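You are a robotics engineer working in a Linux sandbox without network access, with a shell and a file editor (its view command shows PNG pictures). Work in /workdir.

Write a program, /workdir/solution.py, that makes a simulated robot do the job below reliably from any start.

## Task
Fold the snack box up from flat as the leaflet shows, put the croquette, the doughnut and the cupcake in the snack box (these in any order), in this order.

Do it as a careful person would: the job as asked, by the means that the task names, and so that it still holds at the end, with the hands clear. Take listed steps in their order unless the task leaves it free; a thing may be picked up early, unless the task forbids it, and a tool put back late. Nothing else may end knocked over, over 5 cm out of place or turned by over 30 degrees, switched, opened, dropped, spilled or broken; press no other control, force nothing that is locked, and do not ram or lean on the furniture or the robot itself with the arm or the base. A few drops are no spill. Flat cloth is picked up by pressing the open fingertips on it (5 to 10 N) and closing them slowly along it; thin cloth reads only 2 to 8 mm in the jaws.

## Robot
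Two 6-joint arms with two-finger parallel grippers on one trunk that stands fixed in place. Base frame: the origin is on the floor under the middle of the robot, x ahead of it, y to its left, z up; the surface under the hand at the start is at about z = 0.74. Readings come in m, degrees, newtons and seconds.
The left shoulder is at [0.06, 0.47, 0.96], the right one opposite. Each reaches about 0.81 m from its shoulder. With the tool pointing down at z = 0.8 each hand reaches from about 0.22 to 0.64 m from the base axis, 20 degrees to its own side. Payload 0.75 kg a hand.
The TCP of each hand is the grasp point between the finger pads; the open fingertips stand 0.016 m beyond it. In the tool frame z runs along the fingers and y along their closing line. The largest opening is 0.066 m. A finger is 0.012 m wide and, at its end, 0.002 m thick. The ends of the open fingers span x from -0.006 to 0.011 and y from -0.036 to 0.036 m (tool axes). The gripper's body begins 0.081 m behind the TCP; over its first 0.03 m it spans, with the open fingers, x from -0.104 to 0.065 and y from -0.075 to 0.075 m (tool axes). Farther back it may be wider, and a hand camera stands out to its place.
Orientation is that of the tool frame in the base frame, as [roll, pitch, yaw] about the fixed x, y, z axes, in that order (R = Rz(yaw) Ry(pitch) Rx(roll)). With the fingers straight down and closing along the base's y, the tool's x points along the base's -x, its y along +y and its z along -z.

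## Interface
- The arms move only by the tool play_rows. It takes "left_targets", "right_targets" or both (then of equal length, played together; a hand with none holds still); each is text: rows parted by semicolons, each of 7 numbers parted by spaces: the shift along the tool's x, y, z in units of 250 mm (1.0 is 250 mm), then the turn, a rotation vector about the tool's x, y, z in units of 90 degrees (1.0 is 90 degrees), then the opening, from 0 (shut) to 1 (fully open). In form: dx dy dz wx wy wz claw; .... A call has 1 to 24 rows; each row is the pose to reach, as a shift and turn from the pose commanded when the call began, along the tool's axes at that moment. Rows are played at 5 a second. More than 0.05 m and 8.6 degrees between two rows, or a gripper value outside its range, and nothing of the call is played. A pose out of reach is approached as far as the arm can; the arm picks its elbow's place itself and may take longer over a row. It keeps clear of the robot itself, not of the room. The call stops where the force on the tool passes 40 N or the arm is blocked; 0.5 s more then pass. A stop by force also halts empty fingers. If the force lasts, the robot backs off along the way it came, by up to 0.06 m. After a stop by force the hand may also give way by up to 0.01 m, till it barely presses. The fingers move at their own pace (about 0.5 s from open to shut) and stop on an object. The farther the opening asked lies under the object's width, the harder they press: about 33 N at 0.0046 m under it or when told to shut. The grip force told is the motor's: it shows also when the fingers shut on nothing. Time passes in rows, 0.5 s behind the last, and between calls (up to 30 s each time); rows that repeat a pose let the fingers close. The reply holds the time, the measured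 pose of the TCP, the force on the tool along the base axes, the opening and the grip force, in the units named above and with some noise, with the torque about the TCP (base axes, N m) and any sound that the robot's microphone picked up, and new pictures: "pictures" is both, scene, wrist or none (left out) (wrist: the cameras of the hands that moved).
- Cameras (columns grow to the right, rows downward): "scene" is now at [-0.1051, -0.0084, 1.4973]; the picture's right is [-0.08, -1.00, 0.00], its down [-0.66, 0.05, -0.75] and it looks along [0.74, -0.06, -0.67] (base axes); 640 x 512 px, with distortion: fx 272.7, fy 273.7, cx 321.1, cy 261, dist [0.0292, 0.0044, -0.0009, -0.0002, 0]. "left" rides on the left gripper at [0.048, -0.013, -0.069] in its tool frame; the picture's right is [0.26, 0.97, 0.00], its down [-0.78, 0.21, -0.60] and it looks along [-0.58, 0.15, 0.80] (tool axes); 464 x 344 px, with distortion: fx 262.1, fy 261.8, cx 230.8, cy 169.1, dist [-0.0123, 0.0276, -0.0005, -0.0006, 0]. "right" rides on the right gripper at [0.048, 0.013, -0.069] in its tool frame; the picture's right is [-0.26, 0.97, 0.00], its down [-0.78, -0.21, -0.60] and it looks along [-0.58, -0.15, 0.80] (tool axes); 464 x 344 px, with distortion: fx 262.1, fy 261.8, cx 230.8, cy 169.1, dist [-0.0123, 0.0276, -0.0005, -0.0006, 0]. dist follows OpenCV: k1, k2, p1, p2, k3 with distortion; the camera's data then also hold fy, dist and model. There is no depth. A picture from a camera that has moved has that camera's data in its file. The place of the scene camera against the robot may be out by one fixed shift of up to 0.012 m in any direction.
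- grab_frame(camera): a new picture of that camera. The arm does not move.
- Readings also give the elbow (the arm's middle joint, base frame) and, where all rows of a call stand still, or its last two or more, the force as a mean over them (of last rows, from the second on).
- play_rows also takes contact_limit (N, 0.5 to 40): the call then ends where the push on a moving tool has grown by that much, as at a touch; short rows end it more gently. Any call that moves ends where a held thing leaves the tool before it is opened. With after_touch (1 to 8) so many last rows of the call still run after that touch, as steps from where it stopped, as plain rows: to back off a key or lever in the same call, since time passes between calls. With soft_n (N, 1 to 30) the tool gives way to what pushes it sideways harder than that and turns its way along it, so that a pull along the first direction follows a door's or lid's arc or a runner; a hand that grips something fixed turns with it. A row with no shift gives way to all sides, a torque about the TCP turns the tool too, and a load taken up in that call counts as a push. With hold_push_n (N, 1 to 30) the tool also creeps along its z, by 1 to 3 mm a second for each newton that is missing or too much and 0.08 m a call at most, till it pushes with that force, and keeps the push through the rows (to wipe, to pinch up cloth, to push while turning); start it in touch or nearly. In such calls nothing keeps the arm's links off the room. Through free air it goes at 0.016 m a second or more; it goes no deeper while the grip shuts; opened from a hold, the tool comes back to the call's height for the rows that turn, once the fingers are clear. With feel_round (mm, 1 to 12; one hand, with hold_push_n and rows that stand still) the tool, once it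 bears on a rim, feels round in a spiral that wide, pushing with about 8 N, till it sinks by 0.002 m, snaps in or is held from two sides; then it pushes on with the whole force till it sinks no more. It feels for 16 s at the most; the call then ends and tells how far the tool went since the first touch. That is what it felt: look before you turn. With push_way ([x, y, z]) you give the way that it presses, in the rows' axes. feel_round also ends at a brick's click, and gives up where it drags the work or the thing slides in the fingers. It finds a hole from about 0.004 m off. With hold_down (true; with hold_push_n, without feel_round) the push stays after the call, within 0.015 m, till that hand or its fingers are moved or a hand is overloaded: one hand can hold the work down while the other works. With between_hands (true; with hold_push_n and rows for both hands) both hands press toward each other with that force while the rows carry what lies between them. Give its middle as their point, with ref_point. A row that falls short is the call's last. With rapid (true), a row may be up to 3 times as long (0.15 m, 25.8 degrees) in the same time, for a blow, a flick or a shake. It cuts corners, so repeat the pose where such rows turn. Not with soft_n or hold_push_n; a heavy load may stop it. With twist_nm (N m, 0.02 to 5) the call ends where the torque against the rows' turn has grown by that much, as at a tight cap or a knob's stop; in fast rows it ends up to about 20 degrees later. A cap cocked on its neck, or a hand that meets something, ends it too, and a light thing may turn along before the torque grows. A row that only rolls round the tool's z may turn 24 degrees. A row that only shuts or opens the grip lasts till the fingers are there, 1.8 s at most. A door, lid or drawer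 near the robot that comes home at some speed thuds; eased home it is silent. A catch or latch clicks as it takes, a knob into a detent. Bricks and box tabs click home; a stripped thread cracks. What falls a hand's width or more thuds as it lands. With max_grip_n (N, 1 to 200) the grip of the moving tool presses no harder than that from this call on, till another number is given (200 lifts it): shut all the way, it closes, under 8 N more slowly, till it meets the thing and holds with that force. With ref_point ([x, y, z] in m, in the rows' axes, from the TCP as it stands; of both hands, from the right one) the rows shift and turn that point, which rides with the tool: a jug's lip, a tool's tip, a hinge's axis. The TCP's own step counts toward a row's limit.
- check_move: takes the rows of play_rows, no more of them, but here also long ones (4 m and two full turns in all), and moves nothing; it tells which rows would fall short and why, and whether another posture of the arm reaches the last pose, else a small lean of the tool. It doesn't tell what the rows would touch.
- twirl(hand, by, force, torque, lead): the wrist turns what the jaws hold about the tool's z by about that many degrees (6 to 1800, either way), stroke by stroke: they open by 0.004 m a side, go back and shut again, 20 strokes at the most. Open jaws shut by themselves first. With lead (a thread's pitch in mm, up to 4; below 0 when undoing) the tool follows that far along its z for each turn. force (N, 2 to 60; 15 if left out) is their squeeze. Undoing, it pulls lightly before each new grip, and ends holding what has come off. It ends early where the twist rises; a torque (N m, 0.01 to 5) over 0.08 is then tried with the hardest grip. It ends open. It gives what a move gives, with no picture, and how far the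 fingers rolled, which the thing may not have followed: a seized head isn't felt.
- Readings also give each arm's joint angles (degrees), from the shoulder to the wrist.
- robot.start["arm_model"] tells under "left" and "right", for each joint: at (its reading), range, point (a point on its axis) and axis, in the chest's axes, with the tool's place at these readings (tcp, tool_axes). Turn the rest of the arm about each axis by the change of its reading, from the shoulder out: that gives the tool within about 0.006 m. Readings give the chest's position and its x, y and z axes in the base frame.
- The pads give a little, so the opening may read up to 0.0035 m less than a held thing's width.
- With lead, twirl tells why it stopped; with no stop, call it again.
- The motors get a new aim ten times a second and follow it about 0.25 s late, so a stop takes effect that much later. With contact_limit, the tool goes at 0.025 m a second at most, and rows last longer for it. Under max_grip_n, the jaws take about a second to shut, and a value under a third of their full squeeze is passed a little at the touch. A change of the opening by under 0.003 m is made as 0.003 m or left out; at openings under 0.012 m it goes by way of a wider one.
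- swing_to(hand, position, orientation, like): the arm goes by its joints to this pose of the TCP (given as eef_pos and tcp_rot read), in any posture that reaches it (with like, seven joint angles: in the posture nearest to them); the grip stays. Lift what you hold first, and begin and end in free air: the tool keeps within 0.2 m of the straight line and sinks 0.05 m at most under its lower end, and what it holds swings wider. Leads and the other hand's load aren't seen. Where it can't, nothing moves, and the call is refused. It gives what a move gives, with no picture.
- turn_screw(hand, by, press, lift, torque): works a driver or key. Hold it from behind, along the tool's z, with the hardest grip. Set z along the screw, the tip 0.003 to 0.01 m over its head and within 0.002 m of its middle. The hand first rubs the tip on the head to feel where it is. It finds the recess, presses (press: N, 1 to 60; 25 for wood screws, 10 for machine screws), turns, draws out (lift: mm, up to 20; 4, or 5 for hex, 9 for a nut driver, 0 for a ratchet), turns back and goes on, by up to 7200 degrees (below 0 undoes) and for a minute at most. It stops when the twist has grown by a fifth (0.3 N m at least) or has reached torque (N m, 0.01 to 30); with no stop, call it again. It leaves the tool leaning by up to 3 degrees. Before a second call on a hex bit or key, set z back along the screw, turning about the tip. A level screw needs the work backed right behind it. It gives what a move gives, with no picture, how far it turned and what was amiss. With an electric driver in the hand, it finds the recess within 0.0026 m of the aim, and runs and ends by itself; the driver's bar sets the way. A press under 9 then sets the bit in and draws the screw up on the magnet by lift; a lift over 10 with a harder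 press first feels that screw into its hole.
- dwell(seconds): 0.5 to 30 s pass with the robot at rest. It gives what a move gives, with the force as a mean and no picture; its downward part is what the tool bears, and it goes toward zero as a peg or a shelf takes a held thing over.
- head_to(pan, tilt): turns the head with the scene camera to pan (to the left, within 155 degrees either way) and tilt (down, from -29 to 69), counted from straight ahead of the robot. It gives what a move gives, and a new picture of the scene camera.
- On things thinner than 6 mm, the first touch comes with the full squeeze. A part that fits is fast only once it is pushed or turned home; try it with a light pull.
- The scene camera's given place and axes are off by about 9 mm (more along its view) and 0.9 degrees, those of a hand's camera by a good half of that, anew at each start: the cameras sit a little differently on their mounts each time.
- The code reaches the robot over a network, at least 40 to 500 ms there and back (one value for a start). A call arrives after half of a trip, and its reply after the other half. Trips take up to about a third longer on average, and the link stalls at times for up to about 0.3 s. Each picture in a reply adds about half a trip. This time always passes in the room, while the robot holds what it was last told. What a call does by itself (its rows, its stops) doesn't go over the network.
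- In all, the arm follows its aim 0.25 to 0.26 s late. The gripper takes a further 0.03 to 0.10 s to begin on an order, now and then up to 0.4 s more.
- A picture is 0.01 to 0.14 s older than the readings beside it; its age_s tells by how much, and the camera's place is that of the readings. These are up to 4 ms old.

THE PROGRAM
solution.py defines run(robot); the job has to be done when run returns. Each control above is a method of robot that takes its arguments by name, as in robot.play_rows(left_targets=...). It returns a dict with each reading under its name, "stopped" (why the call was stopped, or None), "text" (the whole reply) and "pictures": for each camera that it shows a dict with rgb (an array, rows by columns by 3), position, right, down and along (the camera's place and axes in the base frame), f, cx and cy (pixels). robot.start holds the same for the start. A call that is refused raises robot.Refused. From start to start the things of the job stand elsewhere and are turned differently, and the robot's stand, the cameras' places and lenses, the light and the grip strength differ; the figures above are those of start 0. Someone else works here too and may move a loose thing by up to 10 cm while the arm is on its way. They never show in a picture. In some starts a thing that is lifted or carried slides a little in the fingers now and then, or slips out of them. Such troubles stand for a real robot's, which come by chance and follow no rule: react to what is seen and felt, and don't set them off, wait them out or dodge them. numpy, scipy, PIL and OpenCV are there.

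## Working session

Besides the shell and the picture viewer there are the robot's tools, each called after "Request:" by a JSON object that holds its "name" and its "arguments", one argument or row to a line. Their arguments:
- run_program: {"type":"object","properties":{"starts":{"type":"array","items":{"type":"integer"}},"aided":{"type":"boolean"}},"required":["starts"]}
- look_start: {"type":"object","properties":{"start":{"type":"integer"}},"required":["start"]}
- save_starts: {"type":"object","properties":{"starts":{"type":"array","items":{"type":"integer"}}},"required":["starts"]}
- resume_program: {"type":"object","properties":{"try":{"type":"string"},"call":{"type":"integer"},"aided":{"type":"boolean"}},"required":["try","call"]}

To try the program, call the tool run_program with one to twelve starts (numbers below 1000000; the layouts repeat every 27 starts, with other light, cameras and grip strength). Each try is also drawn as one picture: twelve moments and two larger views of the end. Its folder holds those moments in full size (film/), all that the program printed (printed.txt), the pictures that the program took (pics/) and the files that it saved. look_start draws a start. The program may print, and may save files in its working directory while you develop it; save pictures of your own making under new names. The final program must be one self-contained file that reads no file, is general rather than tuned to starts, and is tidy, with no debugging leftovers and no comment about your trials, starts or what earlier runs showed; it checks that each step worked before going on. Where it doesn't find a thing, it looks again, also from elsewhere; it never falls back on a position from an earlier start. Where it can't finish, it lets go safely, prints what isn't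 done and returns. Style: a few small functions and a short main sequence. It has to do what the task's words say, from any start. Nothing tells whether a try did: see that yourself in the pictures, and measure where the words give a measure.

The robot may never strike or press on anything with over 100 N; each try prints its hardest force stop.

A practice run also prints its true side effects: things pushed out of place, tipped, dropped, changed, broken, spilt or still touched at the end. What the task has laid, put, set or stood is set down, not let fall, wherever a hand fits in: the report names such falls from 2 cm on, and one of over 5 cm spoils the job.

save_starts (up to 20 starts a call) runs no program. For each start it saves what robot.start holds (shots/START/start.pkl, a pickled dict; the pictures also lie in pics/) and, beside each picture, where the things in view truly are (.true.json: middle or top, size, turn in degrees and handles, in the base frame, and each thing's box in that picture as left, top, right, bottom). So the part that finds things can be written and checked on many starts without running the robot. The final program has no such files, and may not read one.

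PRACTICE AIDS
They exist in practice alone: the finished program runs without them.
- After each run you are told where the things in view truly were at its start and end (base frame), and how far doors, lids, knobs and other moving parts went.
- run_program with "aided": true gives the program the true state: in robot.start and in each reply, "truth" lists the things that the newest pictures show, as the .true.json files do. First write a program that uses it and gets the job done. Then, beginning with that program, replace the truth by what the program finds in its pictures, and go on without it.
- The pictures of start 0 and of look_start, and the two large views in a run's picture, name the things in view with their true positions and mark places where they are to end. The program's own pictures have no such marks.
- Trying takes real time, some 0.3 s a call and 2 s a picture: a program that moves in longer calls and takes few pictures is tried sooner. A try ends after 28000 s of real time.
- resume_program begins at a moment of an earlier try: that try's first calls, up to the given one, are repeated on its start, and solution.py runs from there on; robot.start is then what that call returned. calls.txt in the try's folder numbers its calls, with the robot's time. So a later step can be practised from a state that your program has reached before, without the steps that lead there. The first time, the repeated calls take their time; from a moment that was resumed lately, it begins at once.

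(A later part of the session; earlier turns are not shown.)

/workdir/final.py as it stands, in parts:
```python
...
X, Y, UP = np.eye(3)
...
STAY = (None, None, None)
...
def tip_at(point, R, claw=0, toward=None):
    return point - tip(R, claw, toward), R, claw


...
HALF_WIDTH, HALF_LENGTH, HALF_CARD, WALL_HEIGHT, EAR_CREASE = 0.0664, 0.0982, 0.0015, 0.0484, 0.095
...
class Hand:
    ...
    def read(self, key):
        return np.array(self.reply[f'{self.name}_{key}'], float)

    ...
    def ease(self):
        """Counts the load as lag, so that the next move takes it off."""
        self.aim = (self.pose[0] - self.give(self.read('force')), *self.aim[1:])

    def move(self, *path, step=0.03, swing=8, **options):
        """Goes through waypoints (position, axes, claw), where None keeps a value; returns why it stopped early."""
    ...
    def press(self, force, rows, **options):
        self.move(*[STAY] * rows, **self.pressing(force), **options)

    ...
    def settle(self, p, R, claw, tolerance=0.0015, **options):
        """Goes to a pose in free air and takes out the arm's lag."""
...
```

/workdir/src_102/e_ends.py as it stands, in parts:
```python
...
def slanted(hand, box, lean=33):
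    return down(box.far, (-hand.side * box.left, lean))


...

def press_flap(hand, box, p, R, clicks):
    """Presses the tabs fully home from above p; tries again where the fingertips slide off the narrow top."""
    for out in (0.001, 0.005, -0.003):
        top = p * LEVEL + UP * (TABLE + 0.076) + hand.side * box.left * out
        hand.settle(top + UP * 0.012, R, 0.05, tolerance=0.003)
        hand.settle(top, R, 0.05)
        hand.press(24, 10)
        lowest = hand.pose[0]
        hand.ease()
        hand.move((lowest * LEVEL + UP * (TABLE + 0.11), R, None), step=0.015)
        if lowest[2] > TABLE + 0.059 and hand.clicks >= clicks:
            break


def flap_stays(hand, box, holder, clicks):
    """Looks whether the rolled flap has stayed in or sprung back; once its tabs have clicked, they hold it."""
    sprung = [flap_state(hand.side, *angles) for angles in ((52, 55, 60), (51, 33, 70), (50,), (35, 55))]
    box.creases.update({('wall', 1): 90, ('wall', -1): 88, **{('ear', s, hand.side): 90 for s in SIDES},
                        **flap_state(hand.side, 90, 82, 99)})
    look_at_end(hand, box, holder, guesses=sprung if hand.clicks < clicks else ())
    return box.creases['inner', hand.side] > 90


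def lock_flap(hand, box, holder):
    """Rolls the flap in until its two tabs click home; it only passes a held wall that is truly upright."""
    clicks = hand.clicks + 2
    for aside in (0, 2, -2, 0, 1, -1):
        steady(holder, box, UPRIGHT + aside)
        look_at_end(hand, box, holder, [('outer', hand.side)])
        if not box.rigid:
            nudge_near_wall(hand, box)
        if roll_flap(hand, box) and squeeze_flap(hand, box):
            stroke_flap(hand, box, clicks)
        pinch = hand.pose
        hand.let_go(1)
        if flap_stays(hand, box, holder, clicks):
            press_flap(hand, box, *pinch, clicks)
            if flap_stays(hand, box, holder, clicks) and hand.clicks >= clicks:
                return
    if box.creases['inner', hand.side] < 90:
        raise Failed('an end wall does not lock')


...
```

Request:
{"name": "resume_program", "arguments": {
  "try": "094_start1045",
  "call": 392,
  "aided": true
}}

```text
start 1045: the program ran to its end; ended at 683 s after 13 calls; force stops 0; side effects: snack box back is still touched; picture: runs/103_start1045/film.png
truly, at the start (base frame, m): snack box middle [0.494, 0.197, 0.741], turned -80.0 degrees; croquette middle [0.455, -0.187, 0.759], turned 33.0 degrees; snack box inside top [0.498, 0.197, 0.743], turned -80.0 degrees; doughnut middle [0.501, -0.258, 0.756], turned 33.0 degrees; cupcake middle [0.549, -0.332, 0.763], turned 33.0 degrees; snack box front wall middle [0.404, 0.181, 0.741], turned to 0.0 degrees (shut 90.0, open 0.0); snack box right front ear middle [0.427, 0.059, 0.741], turned to 0.0 degrees (shut 90.0, open 0.0); cake tray middle [0.501, -0.258, 0.746], turned 33.0 degrees; snack box right outer wall middle [0.514, 0.076, 0.741], turned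 to 0.0 degrees (shut 90.0, open 0.0); snack box right wall top middle [0.519, 0.049, 0.741], turned to 0.0 degrees (shut 90.0, open 0.0); snack box left front ear middle [0.385, 0.304, 0.741], turned to 0.0 degrees (shut 90.0, open 0.0); snack box right inner wall middle [0.524, 0.023, 0.741], turned to 0.0 degrees (shut 90.0, open 0.0); snack box left outer wall middle [0.473, 0.317, 0.741], turned to 0.0 degrees (shut 90.0, open 0.0); snack box right back ear middle [0.603, 0.089, 0.741], turned to 0.0 degrees (shut 90.0, open 0.0); snack box back wall middle [0.583, 0.212, 0.741], turned to 0.0 degrees (shut 90.0, open 0.0); snack box left wall top middle [0.468, 0.344, 0.741], turned to 0.0 degrees (shut 90.0, open 0.0)
truly, at the end (base frame, m): snack box middle [0.379, 0.074, 0.741], turned -91.0 degrees; croquette middle [0.455, -0.187, 0.759], turned 33.0 degrees; snack box inside top [0.383, 0.074, 0.743], turned -91.0 degrees; doughnut middle [0.501, -0.258, 0.756], turned 33.0 degrees; cupcake middle [0.549, -0.332, 0.763], turned 33.0 degrees; snack box back wall middle [0.445, 0.072, 0.766], turned to 91.5 degrees (shut 90.0, open 0.0); snack box right wall top middle [0.377, -0.022, 0.789], turned to 93.9 degrees (shut 90.0, open 0.0); snack box right outer wall middle [0.377, -0.025, 0.766], turned to 89.4 degrees (shut 90.0, open 0.0); snack box right inner wall middle [0.377, -0.018, 0.765], turned to 85.2 degrees (shut 90.0, open 0.0); snack box right front ear middle [0.339, -0.021, 0.765], turned to 89.6 degrees (shut 90.0, open 0.0); snack box left back ear middle [0.447, 0.197, 0.764], turned to 0.3 degrees (shut 90.0, open 0.0); snack box left outer wall middle [0.381, 0.196, 0.742], turned to 0.8 degrees (shut 90.0, open 0.0); snack box front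 wall middle [0.312, 0.075, 0.766], turned to 88.1 degrees (shut 90.0, open 0.0); snack box left wall top middle [0.382, 0.224, 0.742], turned to 1.2 degrees (shut 90.0, open 0.0); snack box left front ear middle [0.311, 0.199, 0.764], turned to -5.4 degrees (shut 90.0, open 0.0); snack box left inner wall middle [0.382, 0.25, 0.744], turned to 1.2 degrees (shut 90.0, open 0.0)
truly, parts that move: snack box front wall turns from 90 (shut) to 0 (open) degrees: 0 at the start, 0 to 88.1 on the way, 88.1 at the end; snack box right front ear turns from 90 (shut) to 0 (open) degrees: 0 at the start, 0 to 90.9 on the way, 89.6 at the end; snack box right outer wall turns from 90 (shut) to 0 (open) degrees: 0 at the start, 0 to 90.7 on the way, 89.4 at the end; snack box right wall top turns from 90 (shut) to 0 (open) degrees: 0 at the start, 0 to 93.9 on the way, 93.9 at the end; snack box left front ear turns from 90 (shut) to 0 (open) degrees: 0 at the start, -5.4 to 0 on the way, -5.4 at the end; snack box right inner wall turns from 90 (shut) to 0 (open) degrees: 0 at the start, 0 to 97 on the way, 85.2 at the end; snack box left outer wall turns from 90 (shut) to 0 (open) degrees: 0 at the start, 0 to 0.8 on the way, 0.8 at the end; snack box right back ear turns from 90 (shut) to 0 (open) degrees: 0 at the start, 0 to 0 on the way, 0 at the end
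```

Request:
{"name": "resume_program", "arguments": {
  "try": "089_start1031",
  "call": 497,
  "aided": true
}}

```text
start 1031: the program ran to its end; ended at 916 s after 14 calls; force stops 0; side effects: snack box back is still touched; picture: runs/104_start1031/film.png
truly, at the start (base frame, m): snack box middle [0.481, 0.195, 0.741], turned -94.0 degrees; croquette middle [0.545, -0.131, 0.759], turned -33.0 degrees; snack box inside top [0.485, 0.195, 0.743], turned -94.0 degrees; doughnut middle [0.499, -0.202, 0.756], turned -33.0 degrees; cupcake middle [0.451, -0.276, 0.763], turned -33.0 degrees; cake tray middle [0.499, -0.202, 0.746], turned -33.0 degrees; snack box right inner wall middle [0.47, 0.018, 0.741], turned to 0.0 degrees (shut 90.0, open 0.0); snack box right front ear middle [0.384, 0.076, 0.741], turned to 0.0 degrees (shut 90.0, open 0.0); snack box right wall top middle [0.471, 0.045, 0.741], turned to 0.0 degrees (shut 90.0, open 0.0); snack box front wall middle [0.39, 0.2, 0.741], turned to 0.0 degrees (shut 90.0, open 0.0); snack box right outer wall middle [0.473, 0.073, 0.741], turned to 0.0 degrees (shut 90.0, open 0.0); snack box right back ear middle [0.562, 0.065, 0.741], turned to 0.0 degrees (shut 90.0, open 0.0); snack box left front ear middle [0.399, 0.324, 0.741], turned to 0.0 degrees (shut 90.0, open 0.0); snack box back wall middle [0.571, 0.189, 0.741], turned to 0.0 degrees (shut 90.0, open 0.0); snack box left outer wall middle [0.488, 0.317, 0.741], turned to 0.0 degrees (shut 90.0, open 0.0)
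truly, at the end (base frame, m): snack box middle [0.39, 0.081, 0.742], turned -90.0 degrees; croquette middle [0.545, -0.131, 0.759], turned -33.0 degrees; snack box inside top [0.394, 0.081, 0.743], turned -90.0 degrees; doughnut middle [0.499, -0.202, 0.756], turned -33.0 degrees; cupcake middle [0.451, -0.276, 0.763], turned -33.0 degrees; snack box back wall middle [0.456, 0.081, 0.766], turned to 90.3 degrees (shut 90.0, open 0.0); snack box left wall top middle [0.389, 0.176, 0.789], turned to 94.0 degrees (shut 90.0, open 0.0); snack box left outer wall middle [0.389, 0.179, 0.766], turned to 89.4 degrees (shut 90.0, open 0.0); snack box left inner wall middle [0.389, 0.172, 0.765], turned to 85.1 degrees (shut 90.0, open 0.0); snack box right inner wall middle [0.39, -0.01, 0.766], turned to 89.0 degrees (shut 90.0, open 0.0); snack box right wall top middle [0.39, -0.014, 0.79], turned to 90.1 degrees (shut 90.0, open 0.0); snack box right outer wall middle [0.39, -0.018, 0.766], turned to 89.4 degrees (shut 90.0, open 0.0); snack box front wall middle [0.323, 0.081, 0.766], turned to 89.5 degrees (shut 90.0, open 0.0); cake tray middle [0.499, -0.202, 0.746], turned -33.0 degrees; snack box leaflet middle [0.83, 0.175, 0.873], turned -104.0 degrees
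truly, parts that move: snack box right inner wall turns from 90 (shut) to 0 (open) degrees: 0 at the start, 0 to 89 on the way, 89 at the end; snack box right front ear turns from 90 (shut) to 0 (open) degrees: 0 at the start, 0 to 0 on the way, 0 at the end; snack box right wall top turns from 90 (shut) to 0 (open) degrees: 0 at the start, 0 to 90.1 on the way, 90.1 at the end; snack box front wall turns from 90 (shut) to 0 (open) degrees: 0 at the start, 0 to 89.5 on the way, 89.5 at the end; snack box right outer wall turns from 90 (shut) to 0 (open) degrees: 0 at the start, 0 to 89.4 on the way, 89.4 at the end; snack box right back ear turns from 90 (shut) to 0 (open) degrees: 0 at the start, 0 to 0 on the way, 0 at the end; snack box left front ear turns from 90 (shut) to 0 (open) degrees: 0 at the start, 0 to 0 on the way, 0 at the end; snack box back wall turns from 90 (shut) to 0 (open) degrees: 0 at the start, 0 to 90.3 on the way, 90.3 at the end
```

```bash
cd /workdir && cat runs/103_start*/out.txt runs/104_start*/out.txt | cut -c1-200
```

```text
press 17 [ -1. -81.  61.] [  2. -76.  58.] [-8. -9. 16.] [383 78 y-1] F92 N88 or91 sr94 ir85 eNl-5 eNr91
   after [383 78 y-1] F92 N88 or89 sr94 ir85 eNl-5 eNr90
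press 24 [  4. -82.  60.] [ 10. -77.  59.] [-11. -12.  24.] [383 78 y0] F92 N88 or91 sr94 ir85 eNl-5 eNr91
   after [379 74 y-1] F92 N88 or89 sr94 ir85 eNl-5 eNr90
== test #405 682s [379 74 y-1] F92 N88 or89 sr94 ir85 eNl-5 eNr90
press 17 [-0. 81. 57.] [ 1. 75. 44.] [-10.  10.  20.] [389 81 y0] F90 N89 ol91 or89 sl94 sr90 il86 ir89 cro[ 156 -212   18] 
   after [389 81 y0] F90 N89 ol89 or89 sl94 sr90 il85 ir89 cro[ 156 -212   17] 
press 24 [-1. 80. 60.] [ 1. 74. 44.] [-12.  12.  26.] [390 81 y0] F90 N90 ol91 or89 sl94 sr90 il85 ir89 cro[ 155 -212   18] 
   after [390 81 y0] F90 N90 ol89 or89 sl94 sr90 il85 ir89 cro[ 155 -212   17] 
== test #511 916s [390 81 y0] F90 N90 ol89 or89 sl94 sr90 il85 ir89 cro[ 155 -212   17] dou[ 109 -283   14] cup[  61 -357   21]
```

```bash
cd /workdir && python3 - <<'EOF'
import re
p='src/e_ends.py'; s=open(p).read()
a=s.index('def press_flap'); b=s.index('def flap_stays')
s=s[:a]+'''def press_flap(hand, box, clicks):
    """Presses the tabs fully home, with the side of a leaning finger on the inner edge of the flap's narrow top."""
    p, R, _ = tip_at(box.centre + hand.side * box.left * (HALF_LENGTH - 0.017) + UP * 0.06, slanted(hand, box, 45))
    for force in (18, 24):
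        hand.move((p + UP * 0.04, R, 0), STAY, STAY, max_grip_n=200)
        hand.settle(p, R, 0)
        hand.press(force, 8)
        hand.ease()
        hand.move((p + UP * 0.04, R, 0), step=0.015)
        if hand.clicks >= clicks:
            break


'''+s[b:]
s=s.replace("        pinch = hand.pose\n","").replace("press_flap(hand, box, *pinch, clicks)","press_flap(hand, box, clicks)")
open(p,'w').write(s)
EOF
python3 build.py && diff final.py final_102.py; cp final.py final_105.py; cp final.py solution.py; python3 -c "import solution"; awk 'length>120' solution.py
```

```text
1032,1038c1032,1039
< def press_flap(hand, box, clicks):
<     """Presses the tabs fully home, with the side of a leaning finger on the inner edge of the flap's narrow top."""
<     p, R, _ = tip_at(box.centre + hand.side * box.left * (HALF_LENGTH - 0.017) + UP * 0.06, slanted(hand, box, 45))
<     for force in (18, 24):
<         hand.move((p + UP * 0.04, R, 0), STAY, STAY, max_grip_n=200)
<         hand.settle(p, R, 0)
<         hand.press(force, 8)
---
> def press_flap(hand, box, p, R, clicks):
>     """Presses the tabs fully home from above p; tries again where the fingertips slide off the narrow top."""
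>     for out in (0.001, 0.005, -0.003):
>         top = p * LEVEL + UP * (TABLE + 0.076) + hand.side * box.left * out
>         hand.settle(top + UP * 0.012, R, 0.05, tolerance=0.003)
>         hand.settle(top, R, 0.05)
>         hand.press(24, 10)
>         lowest = hand.pose[0]
1040,1041c1041,1042
<         hand.move((p + UP * 0.04, R, 0), step=0.015)
<         if hand.clicks >= clicks:
---
>         hand.move((lowest * LEVEL + UP * (TABLE + 0.11), R, None), step=0.015)
>         if lowest[2] > TABLE + 0.059 and hand.clicks >= clicks:
1063a1065
>         pinch = hand.pose
1066c1068
<             press_flap(hand, box, clicks)
---
>             press_flap(hand, box, *pinch, clicks)
```

Request:
{"name": "run_program", "arguments": {
  "starts": [1082,1084,1085,1086,1087,1088,1089,1090,1091,1092,1093,1094]
}}

```text
start 1082: the program ran to its end; ended at 1048 s after 625 calls; force stops 0; side effects: none; picture: runs/105_start1082/film.png
truly, at the start (base frame, m): snack box middle [0.42, 0.098, 0.741], turned -82.0 degrees; croquette middle [0.436, -0.241, 0.759], turned 42.0 degrees; snack box inside top [0.424, 0.099, 0.743], turned -82.0 degrees; doughnut middle [0.493, -0.305, 0.756], turned 42.0 degrees; cupcake middle [0.551, -0.371, 0.763], turned 42.0 degrees; cake tray middle [0.493, -0.305, 0.746], turned 42.0 degrees; snack box right inner wall middle [0.445, -0.077, 0.741], turned to 0.0 degrees (shut 90.0, open 0.0); snack box front wall middle [0.331, 0.086, 0.741], turned to 0.0 degrees (shut 90.0, open 0.0); snack box right wall top middle [0.441, -0.05, 0.741], turned to 0.0 degrees (shut 90.0, open 0.0); snack box right front ear middle [0.349, -0.037, 0.741], turned to 0.0 degrees (shut 90.0, open 0.0); snack box left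 front ear middle [0.315, 0.209, 0.741], turned to 0.0 degrees (shut 90.0, open 0.0); snack box right outer wall middle [0.437, -0.023, 0.741], turned to 0.0 degrees (shut 90.0, open 0.0); snack box left outer wall middle [0.404, 0.219, 0.741], turned to 0.0 degrees (shut 90.0, open 0.0); snack box left wall top middle [0.4, 0.247, 0.741], turned to 0.0 degrees (shut 90.0, open 0.0); snack box right back ear middle [0.526, -0.013, 0.741], turned to 0.0 degrees (shut 90.0, open 0.0); snack box left inner wall middle [0.396, 0.273, 0.741], turned to 0.0 degrees (shut 90.0, open 0.0)
truly, at the end (base frame, m): snack box middle [0.371, 0.06, 0.741], turned -176.0 degrees; croquette middle [0.368, 0.056, 0.758], turned 95.0 degrees; snack box inside top [0.371, 0.056, 0.743], turned -176.0 degrees; doughnut middle [0.42, 0.064, 0.755], turned 24.0 degrees; cupcake middle [0.314, 0.054, 0.762], turned 33.0 degrees; cake tray middle [0.493, -0.305, 0.746], turned 42.0 degrees; snack box front wall middle [0.367, 0.127, 0.766], turned to 89.5 degrees (shut 90.0, open 0.0); snack box left front ear middle [0.463, 0.104, 0.765], turned to 89.6 degrees (shut 90.0, open 0.0); snack box right wall top middle [0.276, 0.055, 0.789], turned to 93.7 degrees (shut 90.0, open 0.0); snack box left wall top middle [0.466, 0.066, 0.789], turned to 94.0 degrees (shut 90.0, open 0.0); snack box right inner wall middle [0.279, 0.055, 0.765], turned to 85.5 degrees (shut 90.0, open 0.0); snack box right outer wall middle [0.272, 0.054, 0.766], turned to 89.4 degrees (shut 90.0, open 0.0); snack box left inner wall middle [0.462, 0.066, 0.765], turned to 85.2 degrees (shut 90.0, open 0.0); snack box left outer wall middle [0.469, 0.067, 0.766], turned to 89.4 degrees (shut 90.0, open 0.0);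 snack box back wall middle [0.375, -0.006, 0.766], turned to 90.0 degrees (shut 90.0, open 0.0)
truly, parts that move: snack box right inner wall turns from 90 (shut) to 0 (open) degrees: 0 at the start, 0 to 100.8 on the way, 85.5 at the end; snack box front wall turns from 90 (shut) to 0 (open) degrees: 0 at the start, 0 to 141.9 on the way, 89.5 at the end; snack box right wall top turns from 90 (shut) to 0 (open) degrees: 0 at the start, 0 to 99.4 on the way, 93.7 at the end; snack box right front ear turns from 90 (shut) to 0 (open) degrees: 0 at the start, -11.5 to 138.2 on the way, 89.6 at the end; snack box left front ear turns from 90 (shut) to 0 (open) degrees: 0 at the start, -11.5 to 139 on the way, 89.6 at the end; snack box right outer wall turns from 90 (shut) to 0 (open) degrees: 0 at the start, 0 to 91.1 on the way, 89.4 at the end; snack box left outer wall turns from 90 (shut) to 0 (open) degrees: 0 at the start, 0 to 90.6 on the way, 89.4 at the end; snack box left wall top turns from 90 (shut) to 0 (open) degrees: 0 at the start, -0.1 to 99.9 on the way, 94 at the end
The box is folded and the food is in it.

start 1084: the program ran to its end; ended at 1088 s after 622 calls; force stops 0; side effects: none; picture: runs/105_start1084/film.png
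truly, at the start (base frame, m): snack box middle [0.435, 0.036, 0.741], turned 133.0 degrees; croquette middle [0.503, -0.386, 0.759], turned -82.0 degrees; snack box inside top [0.432, 0.033, 0.743], turned 133.0 degrees; doughnut middle [0.419, -0.397, 0.756], turned -82.0 degrees; cupcake middle [0.331, -0.408, 0.763], turned -82.0 degrees; snack box right back ear middle [0.285, 0.065, 0.741], turned to 0.0 degrees (shut 90.0, open 0.0); snack box back wall middle [0.369, -0.026, 0.741], turned to 0.0 degrees (shut 90.0, open 0.0); snack box right outer wall middle [0.351, 0.125, 0.741], turned to 0.0 degrees (shut 90.0, open 0.0); snack box right wall top middle [0.332, 0.145, 0.741], turned to 0.0 degrees (shut 90.0, open 0.0); snack box right inner wall middle [0.314, 0.165, 0.741], turned to 0.0 degrees (shut 90.0, open 0.0); snack box left back ear middle [0.455, -0.116, 0.741], turned to 0.0 degrees (shut 90.0, open 0.0); snack box left outer wall middle [0.519, -0.053, 0.741], turned to 0.0 degrees (shut 90.0, open 0.0); snack box right front ear middle [0.415, 0.188, 0.741], turned to 0.0 degrees (shut 90.0, open 0.0); snack box front wall middle [0.501, 0.098, 0.741], turned to 0.0 degrees (shut 90.0, open 0.0); cake tray middle [0.419, -0.397, 0.746], turned -82.0 degrees; snack box left wall top middle [0.537, -0.073, 0.741], turned to 0.0 degrees (shut 90.0, open 0.0)
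truly, at the end (base frame, m): snack box middle [0.394, 0.028, 0.741], turned -3.0 degrees; croquette middle [0.392, 0.022, 0.758], turned 87.0 degrees; snack box inside top [0.394, 0.032, 0.743], turned -3.0 degrees; doughnut middle [0.337, 0.029, 0.755], turned -92.0 degrees; cupcake middle [0.442, 0.028, 0.762], turned -92.0 degrees; cake tray middle [0.418, -0.397, 0.746], turned -82.0 degrees; snack box back wall middle [0.397, 0.095, 0.766], turned to 89.5 degrees (shut 90.0, open 0.0); snack box left wall top middle [0.299, 0.033, 0.789], turned to 93.7 degrees (shut 90.0, open 0.0); snack box front wall middle [0.391, -0.038, 0.766], turned to 90.6 degrees (shut 90.0, open 0.0); snack box left inner wall middle [0.302, 0.033, 0.765], turned to 85.4 degrees (shut 90.0, open 0.0); snack box left outer wall middle [0.295, 0.033, 0.766], turned to 89.4 degrees (shut 90.0, open 0.0); snack box right wall top middle [0.489, 0.024, 0.789], turned to 94.0 degrees (shut 90.0, open 0.0); snack box right inner wall middle [0.485, 0.024, 0.765], turned to 85.2 degrees (shut 90.0, open 0.0); snack box right outer wall middle [0.492, 0.024, 0.766], turned to 89.4 degrees (shut 90.0, open 0.0)
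truly, parts that move: snack box right back ear turns from 90 (shut) to 0 (open) degrees: 0 at the start, -13.7 to 137.6 on the way, 89.6 at the end; snack box back wall turns from 90 (shut) to 0 (open) degrees: 0 at the start, 0 to 142.9 on the way, 89.5 at the end; snack box right outer wall turns from 90 (shut) to 0 (open) degrees: 0 at the start, 0 to 90.6 on the way, 89.4 at the end; snack box right wall top turns from 90 (shut) to 0 (open) degrees: 0 at the start, 0 to 99.5 on the way, 94 at the end; snack box right inner wall turns from 90 (shut) to 0 (open) degrees: 0 at the start, 0 to 100.2 on the way, 85.2 at the end; snack box left back ear turns from 90 (shut) to 0 (open) degrees: 0 at the start, -13.7 to 137 on the way, 89.6 at the end; snack box left outer wall turns from 90 (shut) to 0 (open) degrees: 0 at the start, -0.1 to 90.7 on the way, 89.4 at the end; snack box right front ear turns from 90 (shut) to 0 (open) degrees: 0 at the start, 0 to 150.2 on the way, 89.6 at the end
The box is folded and the food is in it.

start 1085: the program ran to its end; ended at 1056 s after 637 calls; force stops 1, the hardest at 40 N; side effects: none; picture: runs/105_start1085/film.png
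truly, at the start (base frame, m): snack box middle [0.481, 0.195, 0.741], turned -94.0 degrees; croquette middle [0.545, -0.131, 0.759], turned -33.0 degrees; snack box inside top [0.485, 0.195, 0.743], turned -94.0 degrees; doughnut middle [0.499, -0.202, 0.756], turned -33.0 degrees; cupcake middle [0.451, -0.276, 0.763], turned -33.0 degrees; snack box front wall middle [0.39, 0.2, 0.741], turned to 0.0 degrees (shut 90.0, open 0.0); snack box right front ear middle [0.384, 0.076, 0.741], turned to 0.0 degrees (shut 90.0, open 0.0); snack box right outer wall middle [0.473, 0.073, 0.741], turned to 0.0 degrees (shut 90.0, open 0.0); snack box right wall top middle [0.471, 0.045, 0.741], turned to 0.0 degrees (shut 90.0, open 0.0); snack box right inner wall middle [0.47, 0.018, 0.741], turned to 0.0 degrees (shut 90.0, open 0.0); snack box left front ear middle [0.399, 0.324, 0.741], turned to 0.0 degrees (shut 90.0, open 0.0); snack box left outer wall middle [0.488, 0.317, 0.741], turned to 0.0 degrees (shut 90.0, open 0.0); cake tray middle [0.499, -0.202, 0.746], turned -33.0 degrees; snack box right back ear middle [0.562, 0.065, 0.741], turned to 0.0 degrees (shut 90.0, open 0.0); snack box back wall middle [0.571, 0.189, 0.741], turned to 0.0 degrees (shut 90.0, open 0.0); snack box left wall top middle [0.49, 0.344, 0.741], turned to 0.0 degrees (shut 90.0, open 0.0)
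truly, at the end (base frame, m): snack box middle [0.402, 0.039, 0.741], turned -179.0 degrees; croquette middle [0.402, 0.04, 0.758], turned 90.0 degrees; snack box inside top [0.402, 0.035, 0.743], turned -179.0 degrees; doughnut middle [0.349, 0.037, 0.755], turned -63.0 degrees; cupcake middle [0.461, 0.048, 0.762], turned -55.0 degrees; cake tray middle [0.5, -0.203, 0.746], turned -33.0 degrees; snack box front wall middle [0.402, 0.106, 0.766], turned to 89.5 degrees (shut 90.0, open 0.0); snack box right wall top middle [0.307, 0.038, 0.789], turned to 93.6 degrees (shut 90.0, open 0.0); snack box right inner wall middle [0.311, 0.038, 0.766], turned to 85.5 degrees (shut 90.0, open 0.0); snack box right outer wall middle [0.304, 0.038, 0.766], turned to 89.4 degrees (shut 90.0, open 0.0); snack box left front ear middle [0.497, 0.078, 0.765], turned to 89.6 degrees (shut 90.0, open 0.0); snack box back wall middle [0.403, -0.027, 0.766], turned to 90.4 degrees (shut 90.0, open 0.0); snack box left wall top middle [0.498, 0.04, 0.789], turned to 93.5 degrees (shut 90.0, open 0.0); snack box left inner wall middle [0.494, 0.04, 0.766], turned to 85.6 degrees (shut 90.0, open 0.0); snack box left outer wall middle [0.501, 0.04, 0.766], turned to 89.4 degrees (shut 90.0, open 0.0)
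truly, parts that move: snack box front wall turns from 90 (shut) to 0 (open) degrees: 0 at the start, 0 to 144.1 on the way, 89.5 at the end; snack box right front ear turns from 90 (shut) to 0 (open) degrees: 0 at the start, -17 to 139.1 on the way, 89.6 at the end; snack box right outer wall turns from 90 (shut) to 0 (open) degrees: 0 at the start, 0 to 91.1 on the way, 89.4 at the end; snack box right wall top turns from 90 (shut) to 0 (open) degrees: 0 at the start, -0.1 to 99.3 on the way, 93.6 at the end; snack box right inner wall turns from 90 (shut) to 0 (open) degrees: 0 at the start, 0 to 101.2 on the way, 85.5 at the end; snack box left front ear turns from 90 (shut) to 0 (open) degrees: 0 at the start, -17 to 144.4 on the way, 89.6 at the end; snack box left outer wall turns from 90 (shut) to 0 (open) degrees: 0 at the start, 0 to 90.6 on the way, 89.4 at the end; snack box right back ear turns from 90 (shut) to 0 (open) degrees: 0 at the start, 0 to 144.9 on the way, 89.6 at the end
The box is folded and the food is in it.

start 1086: the program ran to its end; ended at 1096 s after 652 calls; force stops 0; side effects: none; picture: runs/105_start1086/film.png
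truly, at the start (base frame, m): snack box middle [0.392, 0.104, 0.741], turned -93.0 degrees; croquette middle [0.489, -0.305, 0.759], turned -103.0 degrees; snack box inside top [0.396, 0.104, 0.743], turned -93.0 degrees; doughnut middle [0.407, -0.285, 0.756], turned -103.0 degrees; cupcake middle [0.321, -0.265, 0.763], turned -103.0 degrees; cake tray middle [0.407, -0.285, 0.746], turned -103.0 degrees; snack box front wall middle [0.301, 0.109, 0.741], turned to 0.0 degrees (shut 90.0, open 0.0); snack box right inner wall middle [0.381, -0.073, 0.741], turned to 0.0 degrees (shut 90.0, open 0.0); snack box right front ear middle [0.295, -0.015, 0.741], turned to 0.0 degrees (shut 90.0, open 0.0); snack box right outer wall middle [0.384, -0.019, 0.741], turned to 0.0 degrees (shut 90.0, open 0.0); snack box right wall top middle [0.383, -0.046, 0.741], turned to 0.0 degrees (shut 90.0, open 0.0); snack box left front ear middle [0.31, 0.233, 0.741], turned to 0.0 degrees (shut 90.0, open 0.0); snack box left outer wall middle [0.399, 0.226, 0.741], turned to 0.0 degrees (shut 90.0, open 0.0); snack box back wall middle [0.482, 0.098, 0.741], turned to 0.0 degrees (shut 90.0, open 0.0); snack box left wall top middle [0.401, 0.253, 0.741], turned to 0.0 degrees (shut 90.0, open 0.0); snack box right back ear middle [0.473, -0.026, 0.741], turned to 0.0 degrees (shut 90.0, open 0.0)
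truly, at the end (base frame, m): snack box middle [0.378, 0.045, 0.741], turned 179.0 degrees; croquette middle [0.375, 0.048, 0.758], turned -91.0 degrees; snack box inside top [0.378, 0.041, 0.743], turned 179.0 degrees; doughnut middle [0.428, 0.047, 0.755], turned -131.0 degrees; cupcake middle [0.321, 0.043, 0.762], turned -140.0 degrees; cake tray middle [0.407, -0.285, 0.746], turned -103.0 degrees; snack box front wall middle [0.378, 0.112, 0.766], turned to 89.5 degrees (shut 90.0, open 0.0); snack box right wall top middle [0.283, 0.046, 0.789], turned to 93.7 degrees (shut 90.0, open 0.0); snack box left front ear middle [0.473, 0.081, 0.765], turned to 89.6 degrees (shut 90.0, open 0.0); snack box right inner wall middle [0.286, 0.046, 0.765], turned to 85.5 degrees (shut 90.0, open 0.0); snack box right outer wall middle [0.279, 0.046, 0.766], turned to 89.4 degrees (shut 90.0, open 0.0); snack box left wall top middle [0.473, 0.044, 0.789], turned to 93.5 degrees (shut 90.0, open 0.0); snack box back wall middle [0.377, -0.022, 0.766], turned to 90.3 degrees (shut 90.0, open 0.0); snack box left inner wall middle [0.469, 0.044, 0.766], turned to 85.6 degrees (shut 90.0, open 0.0); snack box left outer wall middle [0.476, 0.044, 0.766], turned to 89.4 degrees (shut 90.0, open 0.0)
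truly, parts that move: snack box front wall turns from 90 (shut) to 0 (open) degrees: 0 at the start, 0 to 143.7 on the way, 89.5 at the end; snack box right inner wall turns from 90 (shut) to 0 (open) degrees: 0 at the start, 0 to 99.9 on the way, 85.5 at the end; snack box right front ear turns from 90 (shut) to 0 (open) degrees: 0 at the start, -15.3 to 141 on the way, 89.6 at the end; snack box right outer wall turns from 90 (shut) to 0 (open) degrees: 0 at the start, 0 to 91.2 on the way, 89.4 at the end; snack box right wall top turns from 90 (shut) to 0 (open) degrees: 0 at the start, -0.1 to 99.3 on the way, 93.7 at the end; snack box left front ear turns from 90 (shut) to 0 (open) degrees: 0 at the start, -15.3 to 137.1 on the way, 89.6 at the end; snack box left outer wall turns from 90 (shut) to 0 (open) degrees: 0 at the start, 0 to 90.6 on the way, 89.4 at the end; snack box back wall turns from 90 (shut) to 0 (open) degrees: 0 at the start, 0 to 129.6 on the way, 90.3 at the end
The box is folded and the food is in it.

start 1087: the program ran to its end; ended at 926 s after 603 calls; force stops 0; side effects: none; picture: runs/105_start1087/film.png
truly, at the start (base frame, m): snack box middle [0.327, 0.101, 0.741], turned -131.0 degrees; croquette middle [0.375, -0.237, 0.759], turned 59.0 degrees; snack box inside top [0.33, 0.098, 0.743], turned -131.0 degrees; doughnut middle [0.448, -0.281, 0.756], turned 59.0 degrees; cupcake middle [0.523, -0.327, 0.763], turned 59.0 degrees; snack box back wall middle [0.395, 0.041, 0.741], turned to 0.0 degrees (shut 90.0, open 0.0); snack box front wall middle [0.259, 0.16, 0.741], turned to 0.0 degrees (shut 90.0, open 0.0); cake tray middle [0.448, -0.281, 0.746], turned 59.0 degrees; snack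 box left outer wall middle [0.408, 0.192, 0.741], turned to 0.0 degrees (shut 90.0, open 0.0); snack box right outer wall middle [0.246, 0.009, 0.741], turned to 0.0 degrees (shut 90.0, open 0.0); snack box left back ear middle [0.476, 0.135, 0.741], turned to 0.0 degrees (shut 90.0, open 0.0); snack box left wall top middle [0.426, 0.213, 0.741], turned to 0.0 degrees (shut 90.0, open 0.0); snack box right back ear middle [0.311, -0.052, 0.741], turned to 0.0 degrees (shut 90.0, open 0.0); snack box left front ear middle [0.342, 0.253, 0.741], turned to 0.0 degrees (shut 90.0, open 0.0); snack box right wall top middle [0.228, -0.012, 0.741], turned to 0.0 degrees (shut 90.0, open 0.0); snack box left inner wall middle [0.443, 0.233, 0.741], turned to 0.0 degrees (shut 90.0, open 0.0)
truly, at the end (base frame, m): snack box middle [0.398, 0.032, 0.741], turned 175.0 degrees; croquette middle [0.393, 0.04, 0.758], turned 86.0 degrees; snack box inside top [0.398, 0.028, 0.743], turned 175.0 degrees; doughnut middle [0.449, 0.036, 0.755], turned 31.0 degrees; cupcake middle [0.343, 0.039, 0.762], turned 40.0 degrees; cake tray middle [0.448, -0.281, 0.746], turned 59.0 degrees; snack box front wall middle [0.404, 0.098, 0.766], turned to 89.5 degrees (shut 90.0, open 0.0); snack box right wall top middle [0.303, 0.04, 0.789], turned to 93.7 degrees (shut 90.0, open 0.0); snack box right outer wall middle [0.3, 0.04, 0.766], turned to 89.4 degrees (shut 90.0, open 0.0); snack box right inner wall middle [0.307, 0.039, 0.765], turned to 85.5 degrees (shut 90.0, open 0.0); snack box back wall middle [0.393, -0.034, 0.766], turned to 90.3 degrees (shut 90.0, open 0.0); snack box left front ear middle [0.496, 0.061, 0.765], turned to 89.6 degrees (shut 90.0, open 0.0); snack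 box left wall top middle [0.493, 0.024, 0.789], turned to 93.9 degrees (shut 90.0, open 0.0); snack box left inner wall middle [0.489, 0.024, 0.765], turned to 85.2 degrees (shut 90.0, open 0.0)
truly, parts that move: snack box back wall turns from 90 (shut) to 0 (open) degrees: 0 at the start, 0 to 129.7 on the way, 90.3 at the end; snack box front wall turns from 90 (shut) to 0 (open) degrees: 0 at the start, 0 to 143.4 on the way, 89.5 at the end; snack box left outer wall turns from 90 (shut) to 0 (open) degrees: 0 at the start, 0 to 90.6 on the way, 89.4 at the end; snack box right outer wall turns from 90 (shut) to 0 (open) degrees: 0 at the start, 0 to 90.7 on the way, 89.4 at the end; snack box left back ear turns from 90 (shut) to 0 (open) degrees: 0 at the start, 0 to 151.2 on the way, 89.6 at the end; snack box left wall top turns from 90 (shut) to 0 (open) degrees: 0 at the start, -0.1 to 99.8 on the way, 93.9 at the end; snack box right back ear turns from 90 (shut) to 0 (open) degrees: 0 at the start, 0 to 142.2 on the way, 89.6 at the end; snack box left front ear turns from 90 (shut) to 0 (open) degrees: 0 at the start, -14.8 to 136.8 on the way, 89.6 at the end
The box is folded and the food is in it.

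start 1088: the program ran to its end; ended at 985 s after 613 calls; force stops 0; side effects: none; picture: runs/105_start1088/film.png
truly, at the start (base frame, m): snack box middle [0.378, 0.18, 0.741], turned -109.0 degrees; croquette middle [0.311, -0.274, 0.759], turned 96.0 degrees; snack box inside top [0.382, 0.179, 0.743], turned -109.0 degrees; doughnut middle [0.396, -0.265, 0.756], turned 96.0 degrees; cupcake middle [0.483, -0.255, 0.763], turned 96.0 degrees; snack box right outer wall middle [0.338, 0.065, 0.741], turned to 0.0 degrees (shut 90.0, open 0.0); cake tray middle [0.396, -0.265, 0.746], turned 96.0 degrees; snack box front wall middle [0.293, 0.21, 0.741], turned to 0.0 degrees (shut 90.0, open 0.0); snack box right front ear middle [0.253, 0.092, 0.741], turned to 0.0 degrees (shut 90.0, open 0.0); snack box right wall top middle [0.329, 0.039, 0.741], turned to 0.0 degrees (shut 90.0, open 0.0); snack box right inner wall middle [0.321, 0.013, 0.741], turned to 0.0 degrees (shut 90.0, open 0.0); snack box back wall middle [0.464, 0.151, 0.741], turned to 0.0 degrees (shut 90.0, open 0.0); snack box right back ear middle [0.422, 0.034, 0.741], turned to 0.0 degrees (shut 90.0, open 0.0); snack box left outer wall middle [0.418, 0.296, 0.741], turned to 0.0 degrees (shut 90.0, open 0.0); snack box left front ear middle [0.335, 0.327, 0.741], turned to 0.0 degrees (shut 90.0, open 0.0); snack box left wall top middle [0.427, 0.322, 0.741], turned to 0.0 degrees (shut 90.0, open 0.0)
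truly, at the end (base frame, m): snack box middle [0.366, 0.05, 0.741], turned -178.0 degrees; croquette middle [0.363, 0.042, 0.758], turned 93.0 degrees; snack box inside top [0.367, 0.046, 0.743], turned -178.0 degrees; doughnut middle [0.419, 0.054, 0.755], turned 71.0 degrees; cupcake middle [0.307, 0.045, 0.762], turned 76.0 degrees; cake tray middle [0.396, -0.265, 0.746], turned 96.0 degrees; snack box front wall middle [0.364, 0.116, 0.766], turned to 89.5 degrees (shut 90.0, open 0.0); snack box left front ear middle [0.46, 0.091, 0.765], turned to 89.6 degrees (shut 90.0, open 0.0); snack box right wall top middle [0.271, 0.045, 0.789], turned to 93.4 degrees (shut 90.0, open 0.0); snack box right inner wall middle [0.275, 0.046, 0.766], turned to 85.8 degrees (shut 90.0, open 0.0); snack box left wall top middle [0.462, 0.054, 0.789], turned to 93.5 degrees (shut 90.0, open 0.0); snack box right outer wall middle [0.268, 0.045, 0.766], turned to 89.4 degrees (shut 90.0, open 0.0); snack box left inner wall middle [0.458, 0.053, 0.766], turned to 85.6 degrees (shut 90.0, open 0.0); snack box left outer wall middle [0.465, 0.054, 0.766], turned to 89.4 degrees (shut 90.0, open 0.0); snack box back wall middle [0.369, -0.017, 0.766], turned to 90.4 degrees (shut 90.0, open 0.0)
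truly, parts that move: snack box right outer wall turns from 90 (shut) to 0 (open) degrees: 0 at the start, 0 to 90.8 on the way, 89.4 at the end; snack box front wall turns from 90 (shut) to 0 (open) degrees: 0 at the start, 0 to 142.9 on the way, 89.5 at the end; snack box right front ear turns from 90 (shut) to 0 (open) degrees: 0 at the start, -13.7 to 140.6 on the way, 89.5 at the end; snack box right wall top turns from 90 (shut) to 0 (open) degrees: 0 at the start, 0 to 99.2 on the way, 93.4 at the end; snack box right inner wall turns from 90 (shut) to 0 (open) degrees: 0 at the start, 0 to 104.6 on the way, 85.8 at the end; snack box back wall turns from 90 (shut) to 0 (open) degrees: 0 at the start, 0 to 128.5 on the way, 90.4 at the end; snack box right back ear turns from 90 (shut) to 0 (open) degrees: 0 at the start, 0 to 143.6 on the way, 89.6 at the end; snack box left outer wall turns from 90 (shut) to 0 (open) degrees: 0 at the start, 0 to 90.6 on the way, 89.4 at the end
The box is folded and the food is in it.

start 1089: the program ran to its end; ended at 1029 s after 632 calls; force stops 0; side effects: none; picture: runs/105_start1089/film.png
truly, at the start (base frame, m): snack box middle [0.413, 0.252, 0.741], turned 72.0 degrees; croquette middle [0.596, -0.232, 0.759], turned -74.0 degrees; snack box inside top [0.409, 0.253, 0.743], turned 72.0 degrees; doughnut middle [0.514, -0.255, 0.756], turned -74.0 degrees; cupcake middle [0.429, -0.279, 0.763], turned -74.0 degrees; snack box left outer wall middle [0.375, 0.135, 0.741], turned to 0.0 degrees (shut 90.0, open 0.0); snack box left back ear middle [0.289, 0.161, 0.741], turned to 0.0 degrees (shut 90.0, open 0.0); snack box left wall top middle [0.366, 0.109, 0.741], turned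 to 0.0 degrees (shut 90.0, open 0.0); snack box back wall middle [0.326, 0.28, 0.741], turned to 0.0 degrees (shut 90.0, open 0.0); snack box left inner wall middle [0.358, 0.084, 0.741], turned to 0.0 degrees (shut 90.0, open 0.0); snack box left front ear middle [0.459, 0.106, 0.741], turned to 0.0 degrees (shut 90.0, open 0.0); snack box front wall middle [0.499, 0.224, 0.741], turned to 0.0 degrees (shut 90.0, open 0.0); snack box right outer wall middle [0.451, 0.368, 0.741], turned to 0.0 degrees (shut 90.0, open 0.0); snack box right back ear middle [0.366, 0.397, 0.741], turned to 0.0 degrees (shut 90.0, open 0.0); snack box right wall top middle [0.459, 0.394, 0.741], turned to 0.0 degrees (shut 90.0, open 0.0); snack box right front ear middle [0.536, 0.342, 0.741], turned to 0.0 degrees (shut 90.0, open 0.0)
truly, at the end (base frame, m): snack box middle [0.386, 0.037, 0.741], turned -1.0 degrees; croquette middle [0.379, 0.036, 0.758], turned -91.0 degrees; snack box inside top [0.386, 0.041, 0.743], turned -1.0 degrees; doughnut middle [0.434, 0.037, 0.755], turned -100.0 degrees; cupcake middle [0.325, 0.034, 0.762], turned -103.0 degrees; cake tray middle [0.513, -0.255, 0.746], turned -74.0 degrees; snack box back wall middle [0.387, 0.103, 0.766], turned to 89.5 degrees (shut 90.0, open 0.0); snack box left wall top middle [0.291, 0.038, 0.789], turned to 93.4 degrees (shut 90.0, open 0.0); snack box left inner wall middle [0.295, 0.038, 0.766], turned to 85.7 degrees (shut 90.0, open 0.0); snack box left outer wall middle [0.288, 0.038, 0.766], turned to 89.4 degrees (shut 90.0, open 0.0); snack box front wall middle [0.386, -0.03, 0.766], turned to 90.3 degrees (shut 90.0, open 0.0); snack box right wall top middle [0.482, 0.036, 0.789], turned to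 93.8 degrees (shut 90.0, open 0.0); snack box right inner wall middle [0.478, 0.036, 0.765], turned to 85.3 degrees (shut 90.0, open 0.0); snack box right outer wall middle [0.485, 0.036, 0.766], turned to 89.4 degrees (shut 90.0, open 0.0)
truly, parts that move: snack box left outer wall turns from 90 (shut) to 0 (open) degrees: 0 at the start, 0 to 90.7 on the way, 89.4 at the end; snack box left back ear turns from 90 (shut) to 0 (open) degrees: 0 at the start, -18.7 to 138.4 on the way, 89.6 at the end; snack box left wall top turns from 90 (shut) to 0 (open) degrees: 0 at the start, -0.1 to 99.8 on the way, 93.4 at the end; snack box back wall turns from 90 (shut) to 0 (open) degrees: 0 at the start, 0 to 144.8 on the way, 89.5 at the end; snack box left inner wall turns from 90 (shut) to 0 (open) degrees: 0 at the start, 0 to 108.2 on the way, 85.7 at the end; snack box left front ear turns from 90 (shut) to 0 (open) degrees: 0 at the start, 0 to 144 on the way, 89.6 at the end; snack box front wall turns from 90 (shut) to 0 (open) degrees: 0 at the start, 0 to 125.3 on the way, 90.3 at the end; snack box right outer wall turns from 90 (shut) to 0 (open) degrees: 0 at the start, 0 to 90.6 on the way, 89.4 at the end
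The box is folded and the food is in it.

start 1090: the program ran to its end; ended at 969 s after 596 calls; force stops 0; side effects: none; picture: runs/105_start1090/film.png
truly, at the start (base frame, m): snack box middle [0.435, 0.247, 0.741], turned -80.0 degrees; croquette middle [0.476, -0.111, 0.759], turned -66.0 degrees; snack box inside top [0.439, 0.247, 0.743], turned -80.0 degrees; doughnut middle [0.398, -0.145, 0.756], turned -66.0 degrees; cupcake middle [0.318, -0.181, 0.763], turned -66.0 degrees; snack box front wall middle [0.346, 0.231, 0.741], turned to 0.0 degrees (shut 90.0, open 0.0); snack box right front ear middle [0.368, 0.109, 0.741], turned to 0.0 degrees (shut 90.0, open 0.0); snack box left front ear middle [0.326, 0.354, 0.741], turned to 0.0 degrees (shut 90.0, open 0.0); cake tray middle [0.398, -0.145, 0.746], turned -66.0 degrees; snack box right outer wall middle [0.456, 0.126, 0.741], turned to 0.0 degrees (shut 90.0, open 0.0); snack box left outer wall middle [0.415, 0.367, 0.741], turned to 0.0 degrees (shut 90.0, open 0.0); snack box right wall top middle [0.461, 0.099, 0.741], turned to 0.0 degrees (shut 90.0, open 0.0); snack box left wall top middle [0.41, 0.394, 0.741], turned to 0.0 degrees (shut 90.0, open 0.0); snack box back wall middle [0.525, 0.262, 0.741], turned to 0.0 degrees (shut 90.0, open 0.0); snack box right inner wall middle [0.465, 0.072, 0.741], turned to 0.0 degrees (shut 90.0, open 0.0); snack box left inner wall middle [0.406, 0.421, 0.741], turned to 0.0 degrees (shut 90.0, open 0.0)
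truly, at the end (base frame, m): snack box middle [0.39, 0.021, 0.741], turned -179.0 degrees; croquette middle [0.391, 0.014, 0.758], turned -91.0 degrees; snack box inside top [0.39, 0.017, 0.743], turned -179.0 degrees; doughnut middle [0.337, 0.017, 0.755], turned -110.0 degrees; cupcake middle [0.448, 0.023, 0.762], turned -111.0 degrees; cake tray middle [0.406, -0.167, 0.746], turned -72.0 degrees; snack box front wall middle [0.39, 0.088, 0.766], turned to 89.5 degrees (shut 90.0, open 0.0); snack box back wall middle [0.391, -0.046, 0.766], turned to 90.3 degrees (shut 90.0, open 0.0); snack box right wall top middle [0.295, 0.02, 0.789], turned to 93.2 degrees (shut 90.0, open 0.0); snack box left front ear middle [0.485, 0.059, 0.765], turned to 89.6 degrees (shut 90.0, open 0.0); snack box right inner wall middle [0.299, 0.02, 0.766], turned to 86.0 degrees (shut 90.0, open 0.0); snack box right outer wall middle [0.292, 0.02, 0.766], turned to 89.4 degrees (shut 90.0, open 0.0); snack box leaflet middle [0.708, 0.235, 0.873], turned -92.0 degrees; snack box left wall top middle [0.486, 0.022, 0.789], turned to 93.9 degrees (shut 90.0, open 0.0); snack box left inner wall middle [0.482, 0.022, 0.765], turned to 85.2 degrees (shut 90.0, open 0.0); snack box left outer wall middle [0.489, 0.022, 0.766], turned to 89.4 degrees (shut 90.0, open 0.0)
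truly, parts that move: snack box front wall turns from 90 (shut) to 0 (open) degrees: 0 at the start, 0 to 143.3 on the way, 89.5 at the end; snack box right front ear turns from 90 (shut) to 0 (open) degrees: 0 at the start, -14.5 to 135 on the way, 89.5 at the end; snack box left front ear turns from 90 (shut) to 0 (open) degrees: 0 at the start, -14.5 to 136.1 on the way, 89.6 at the end; snack box right outer wall turns from 90 (shut) to 0 (open) degrees: 0 at the start, -1.6 to 91 on the way, 89.4 at the end; snack box left outer wall turns from 90 (shut) to 0 (open) degrees: 0 at the start, 0 to 90.6 on the way, 89.4 at the end; snack box right wall top turns from 90 (shut) to 0 (open) degrees: 0 at the start, -0.2 to 98.8 on the way, 93.2 at the end; snack box left wall top turns from 90 (shut) to 0 (open) degrees: 0 at the start, 0 to 99.9 on the way, 93.9 at the end; snack box back wall turns from 90 (shut) to 0 (open) degrees: 0 at the start, 0 to 129.3 on the way, 90.3 at the end
The box is folded and the food is in it.

start 1091: the program ran to its end; ended at 1076 s after 623 calls; force stops 0; side effects: none; picture: runs/105_start1091/film.png
truly, at the start (base frame, m): snack box middle [0.377, 0.148, 0.741], turned -56.0 degrees; croquette middle [0.54, -0.245, 0.759], turned -63.0 degrees; snack box inside top [0.38, 0.15, 0.743], turned -56.0 degrees; doughnut middle [0.464, -0.283, 0.756], turned -63.0 degrees; cupcake middle [0.385, -0.323, 0.763], turned -63.0 degrees; cake tray middle [0.464, -0.283, 0.746], turned -63.0 degrees; snack box right front ear middle [0.372, -0.005, 0.741], turned to 0.0 degrees (shut 90.0, open 0.0); snack box front wall middle [0.302, 0.097, 0.741], turned to 0.0 degrees (shut 90.0, open 0.0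); snack box right inner wall middle [0.476, 0.001, 0.741], turned to 0.0 degrees (shut 90.0, open 0.0); snack box right wall top middle [0.461, 0.023, 0.741], turned to 0.0 degrees (shut 90.0, open 0.0); snack box left front ear middle [0.234, 0.201, 0.741], turned to 0.0 degrees (shut 90.0, open 0.0); snack box right outer wall middle [0.446, 0.046, 0.741], turned to 0.0 degrees (shut 90.0, open 0.0); snack box left outer wall middle [0.309, 0.249, 0.741], turned to 0.0 degrees (shut 90.0, open 0.0); snack box left wall top middle [0.294, 0.272, 0.741], turned to 0.0 degrees (shut 90.0, open 0.0); snack box back wall middle [0.452, 0.198, 0.741], turned to 0.0 degrees (shut 90.0, open 0.0); snack box left inner wall middle [0.279, 0.294, 0.741], turned to 0.0 degrees (shut 90.0, open 0.0)
truly, at the end (base frame, m): snack box middle [0.375, 0.055, 0.741], turned 180.0 degrees; croquette middle [0.37, 0.05, 0.758], turned -90.0 degrees; snack box inside top [0.375, 0.051, 0.743], turned 180.0 degrees; doughnut middle [0.423, 0.058, 0.755], turned -89.0 degrees; cupcake middle [0.321, 0.051, 0.762], turned -90.0 degrees; cake tray middle [0.464, -0.283, 0.746], turned -63.0 degrees; snack box front wall middle [0.376, 0.122, 0.766], turned to 89.5 degrees (shut 90.0, open 0.0); snack box right wall top middle [0.28, 0.055, 0.789], turned to 93.7 degrees (shut 90.0, open 0.0); snack box left front ear middle [0.471, 0.092, 0.765], turned to 89.6 degrees (shut 90.0, open 0.0); snack box right inner wall middle [0.284, 0.055, 0.765], turned to 85.4 degrees (shut 90.0, open 0.0); snack box right outer wall middle [0.277, 0.055, 0.766], turned to 89.4 degrees (shut 90.0, open 0.0); snack box left wall top middle [0.471, 0.055, 0.789], turned to 93.8 degrees (shut 90.0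, open 0.0); snack box left inner wall middle [0.467, 0.055, 0.765], turned to 85.3 degrees (shut 90.0, open 0.0); snack box left outer wall middle [0.474, 0.055, 0.766], turned to 89.4 degrees (shut 90.0, open 0.0); snack box back wall middle [0.375, -0.012, 0.766], turned to 90.1 degrees (shut 90.0, open 0.0); snack box leaflet middle [0.685, 0.154, 0.873], turned -87.0 degrees
truly, parts that move: snack box right front ear turns from 90 (shut) to 0 (open) degrees: 0 at the start, -11.2 to 142.7 on the way, 89.5 at the end; snack box front wall turns from 90 (shut) to 0 (open) degrees: 0 at the start, 0 to 141.8 on the way, 89.5 at the end; snack box right inner wall turns from 90 (shut) to 0 (open) degrees: 0 at the start, -0.1 to 98.7 on the way, 85.4 at the end; snack box right wall top turns from 90 (shut) to 0 (open) degrees: 0 at the start, 0 to 98.4 on the way, 93.7 at the end; snack box left front ear turns from 90 (shut) to 0 (open) degrees: 0 at the start, -11.2 to 140 on the way, 89.6 at the end; snack box right outer wall turns from 90 (shut) to 0 (open) degrees: 0 at the start, 0 to 91.2 on the way, 89.4 at the end; snack box left outer wall turns from 90 (shut) to 0 (open) degrees: 0 at the start, 0 to 90.6 on the way, 89.4 at the end; snack box left wall top turns from 90 (shut) to 0 (open) degrees: 0 at the start, -0.1 to 100 on the way, 93.8 at the end
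The box is folded and the food is in it.

start 1092: the program ran to its end; ended at 1091 s after 609 calls; force stops 1, the hardest at 40 N; side effects: none; picture: runs/105_start1092/film.png
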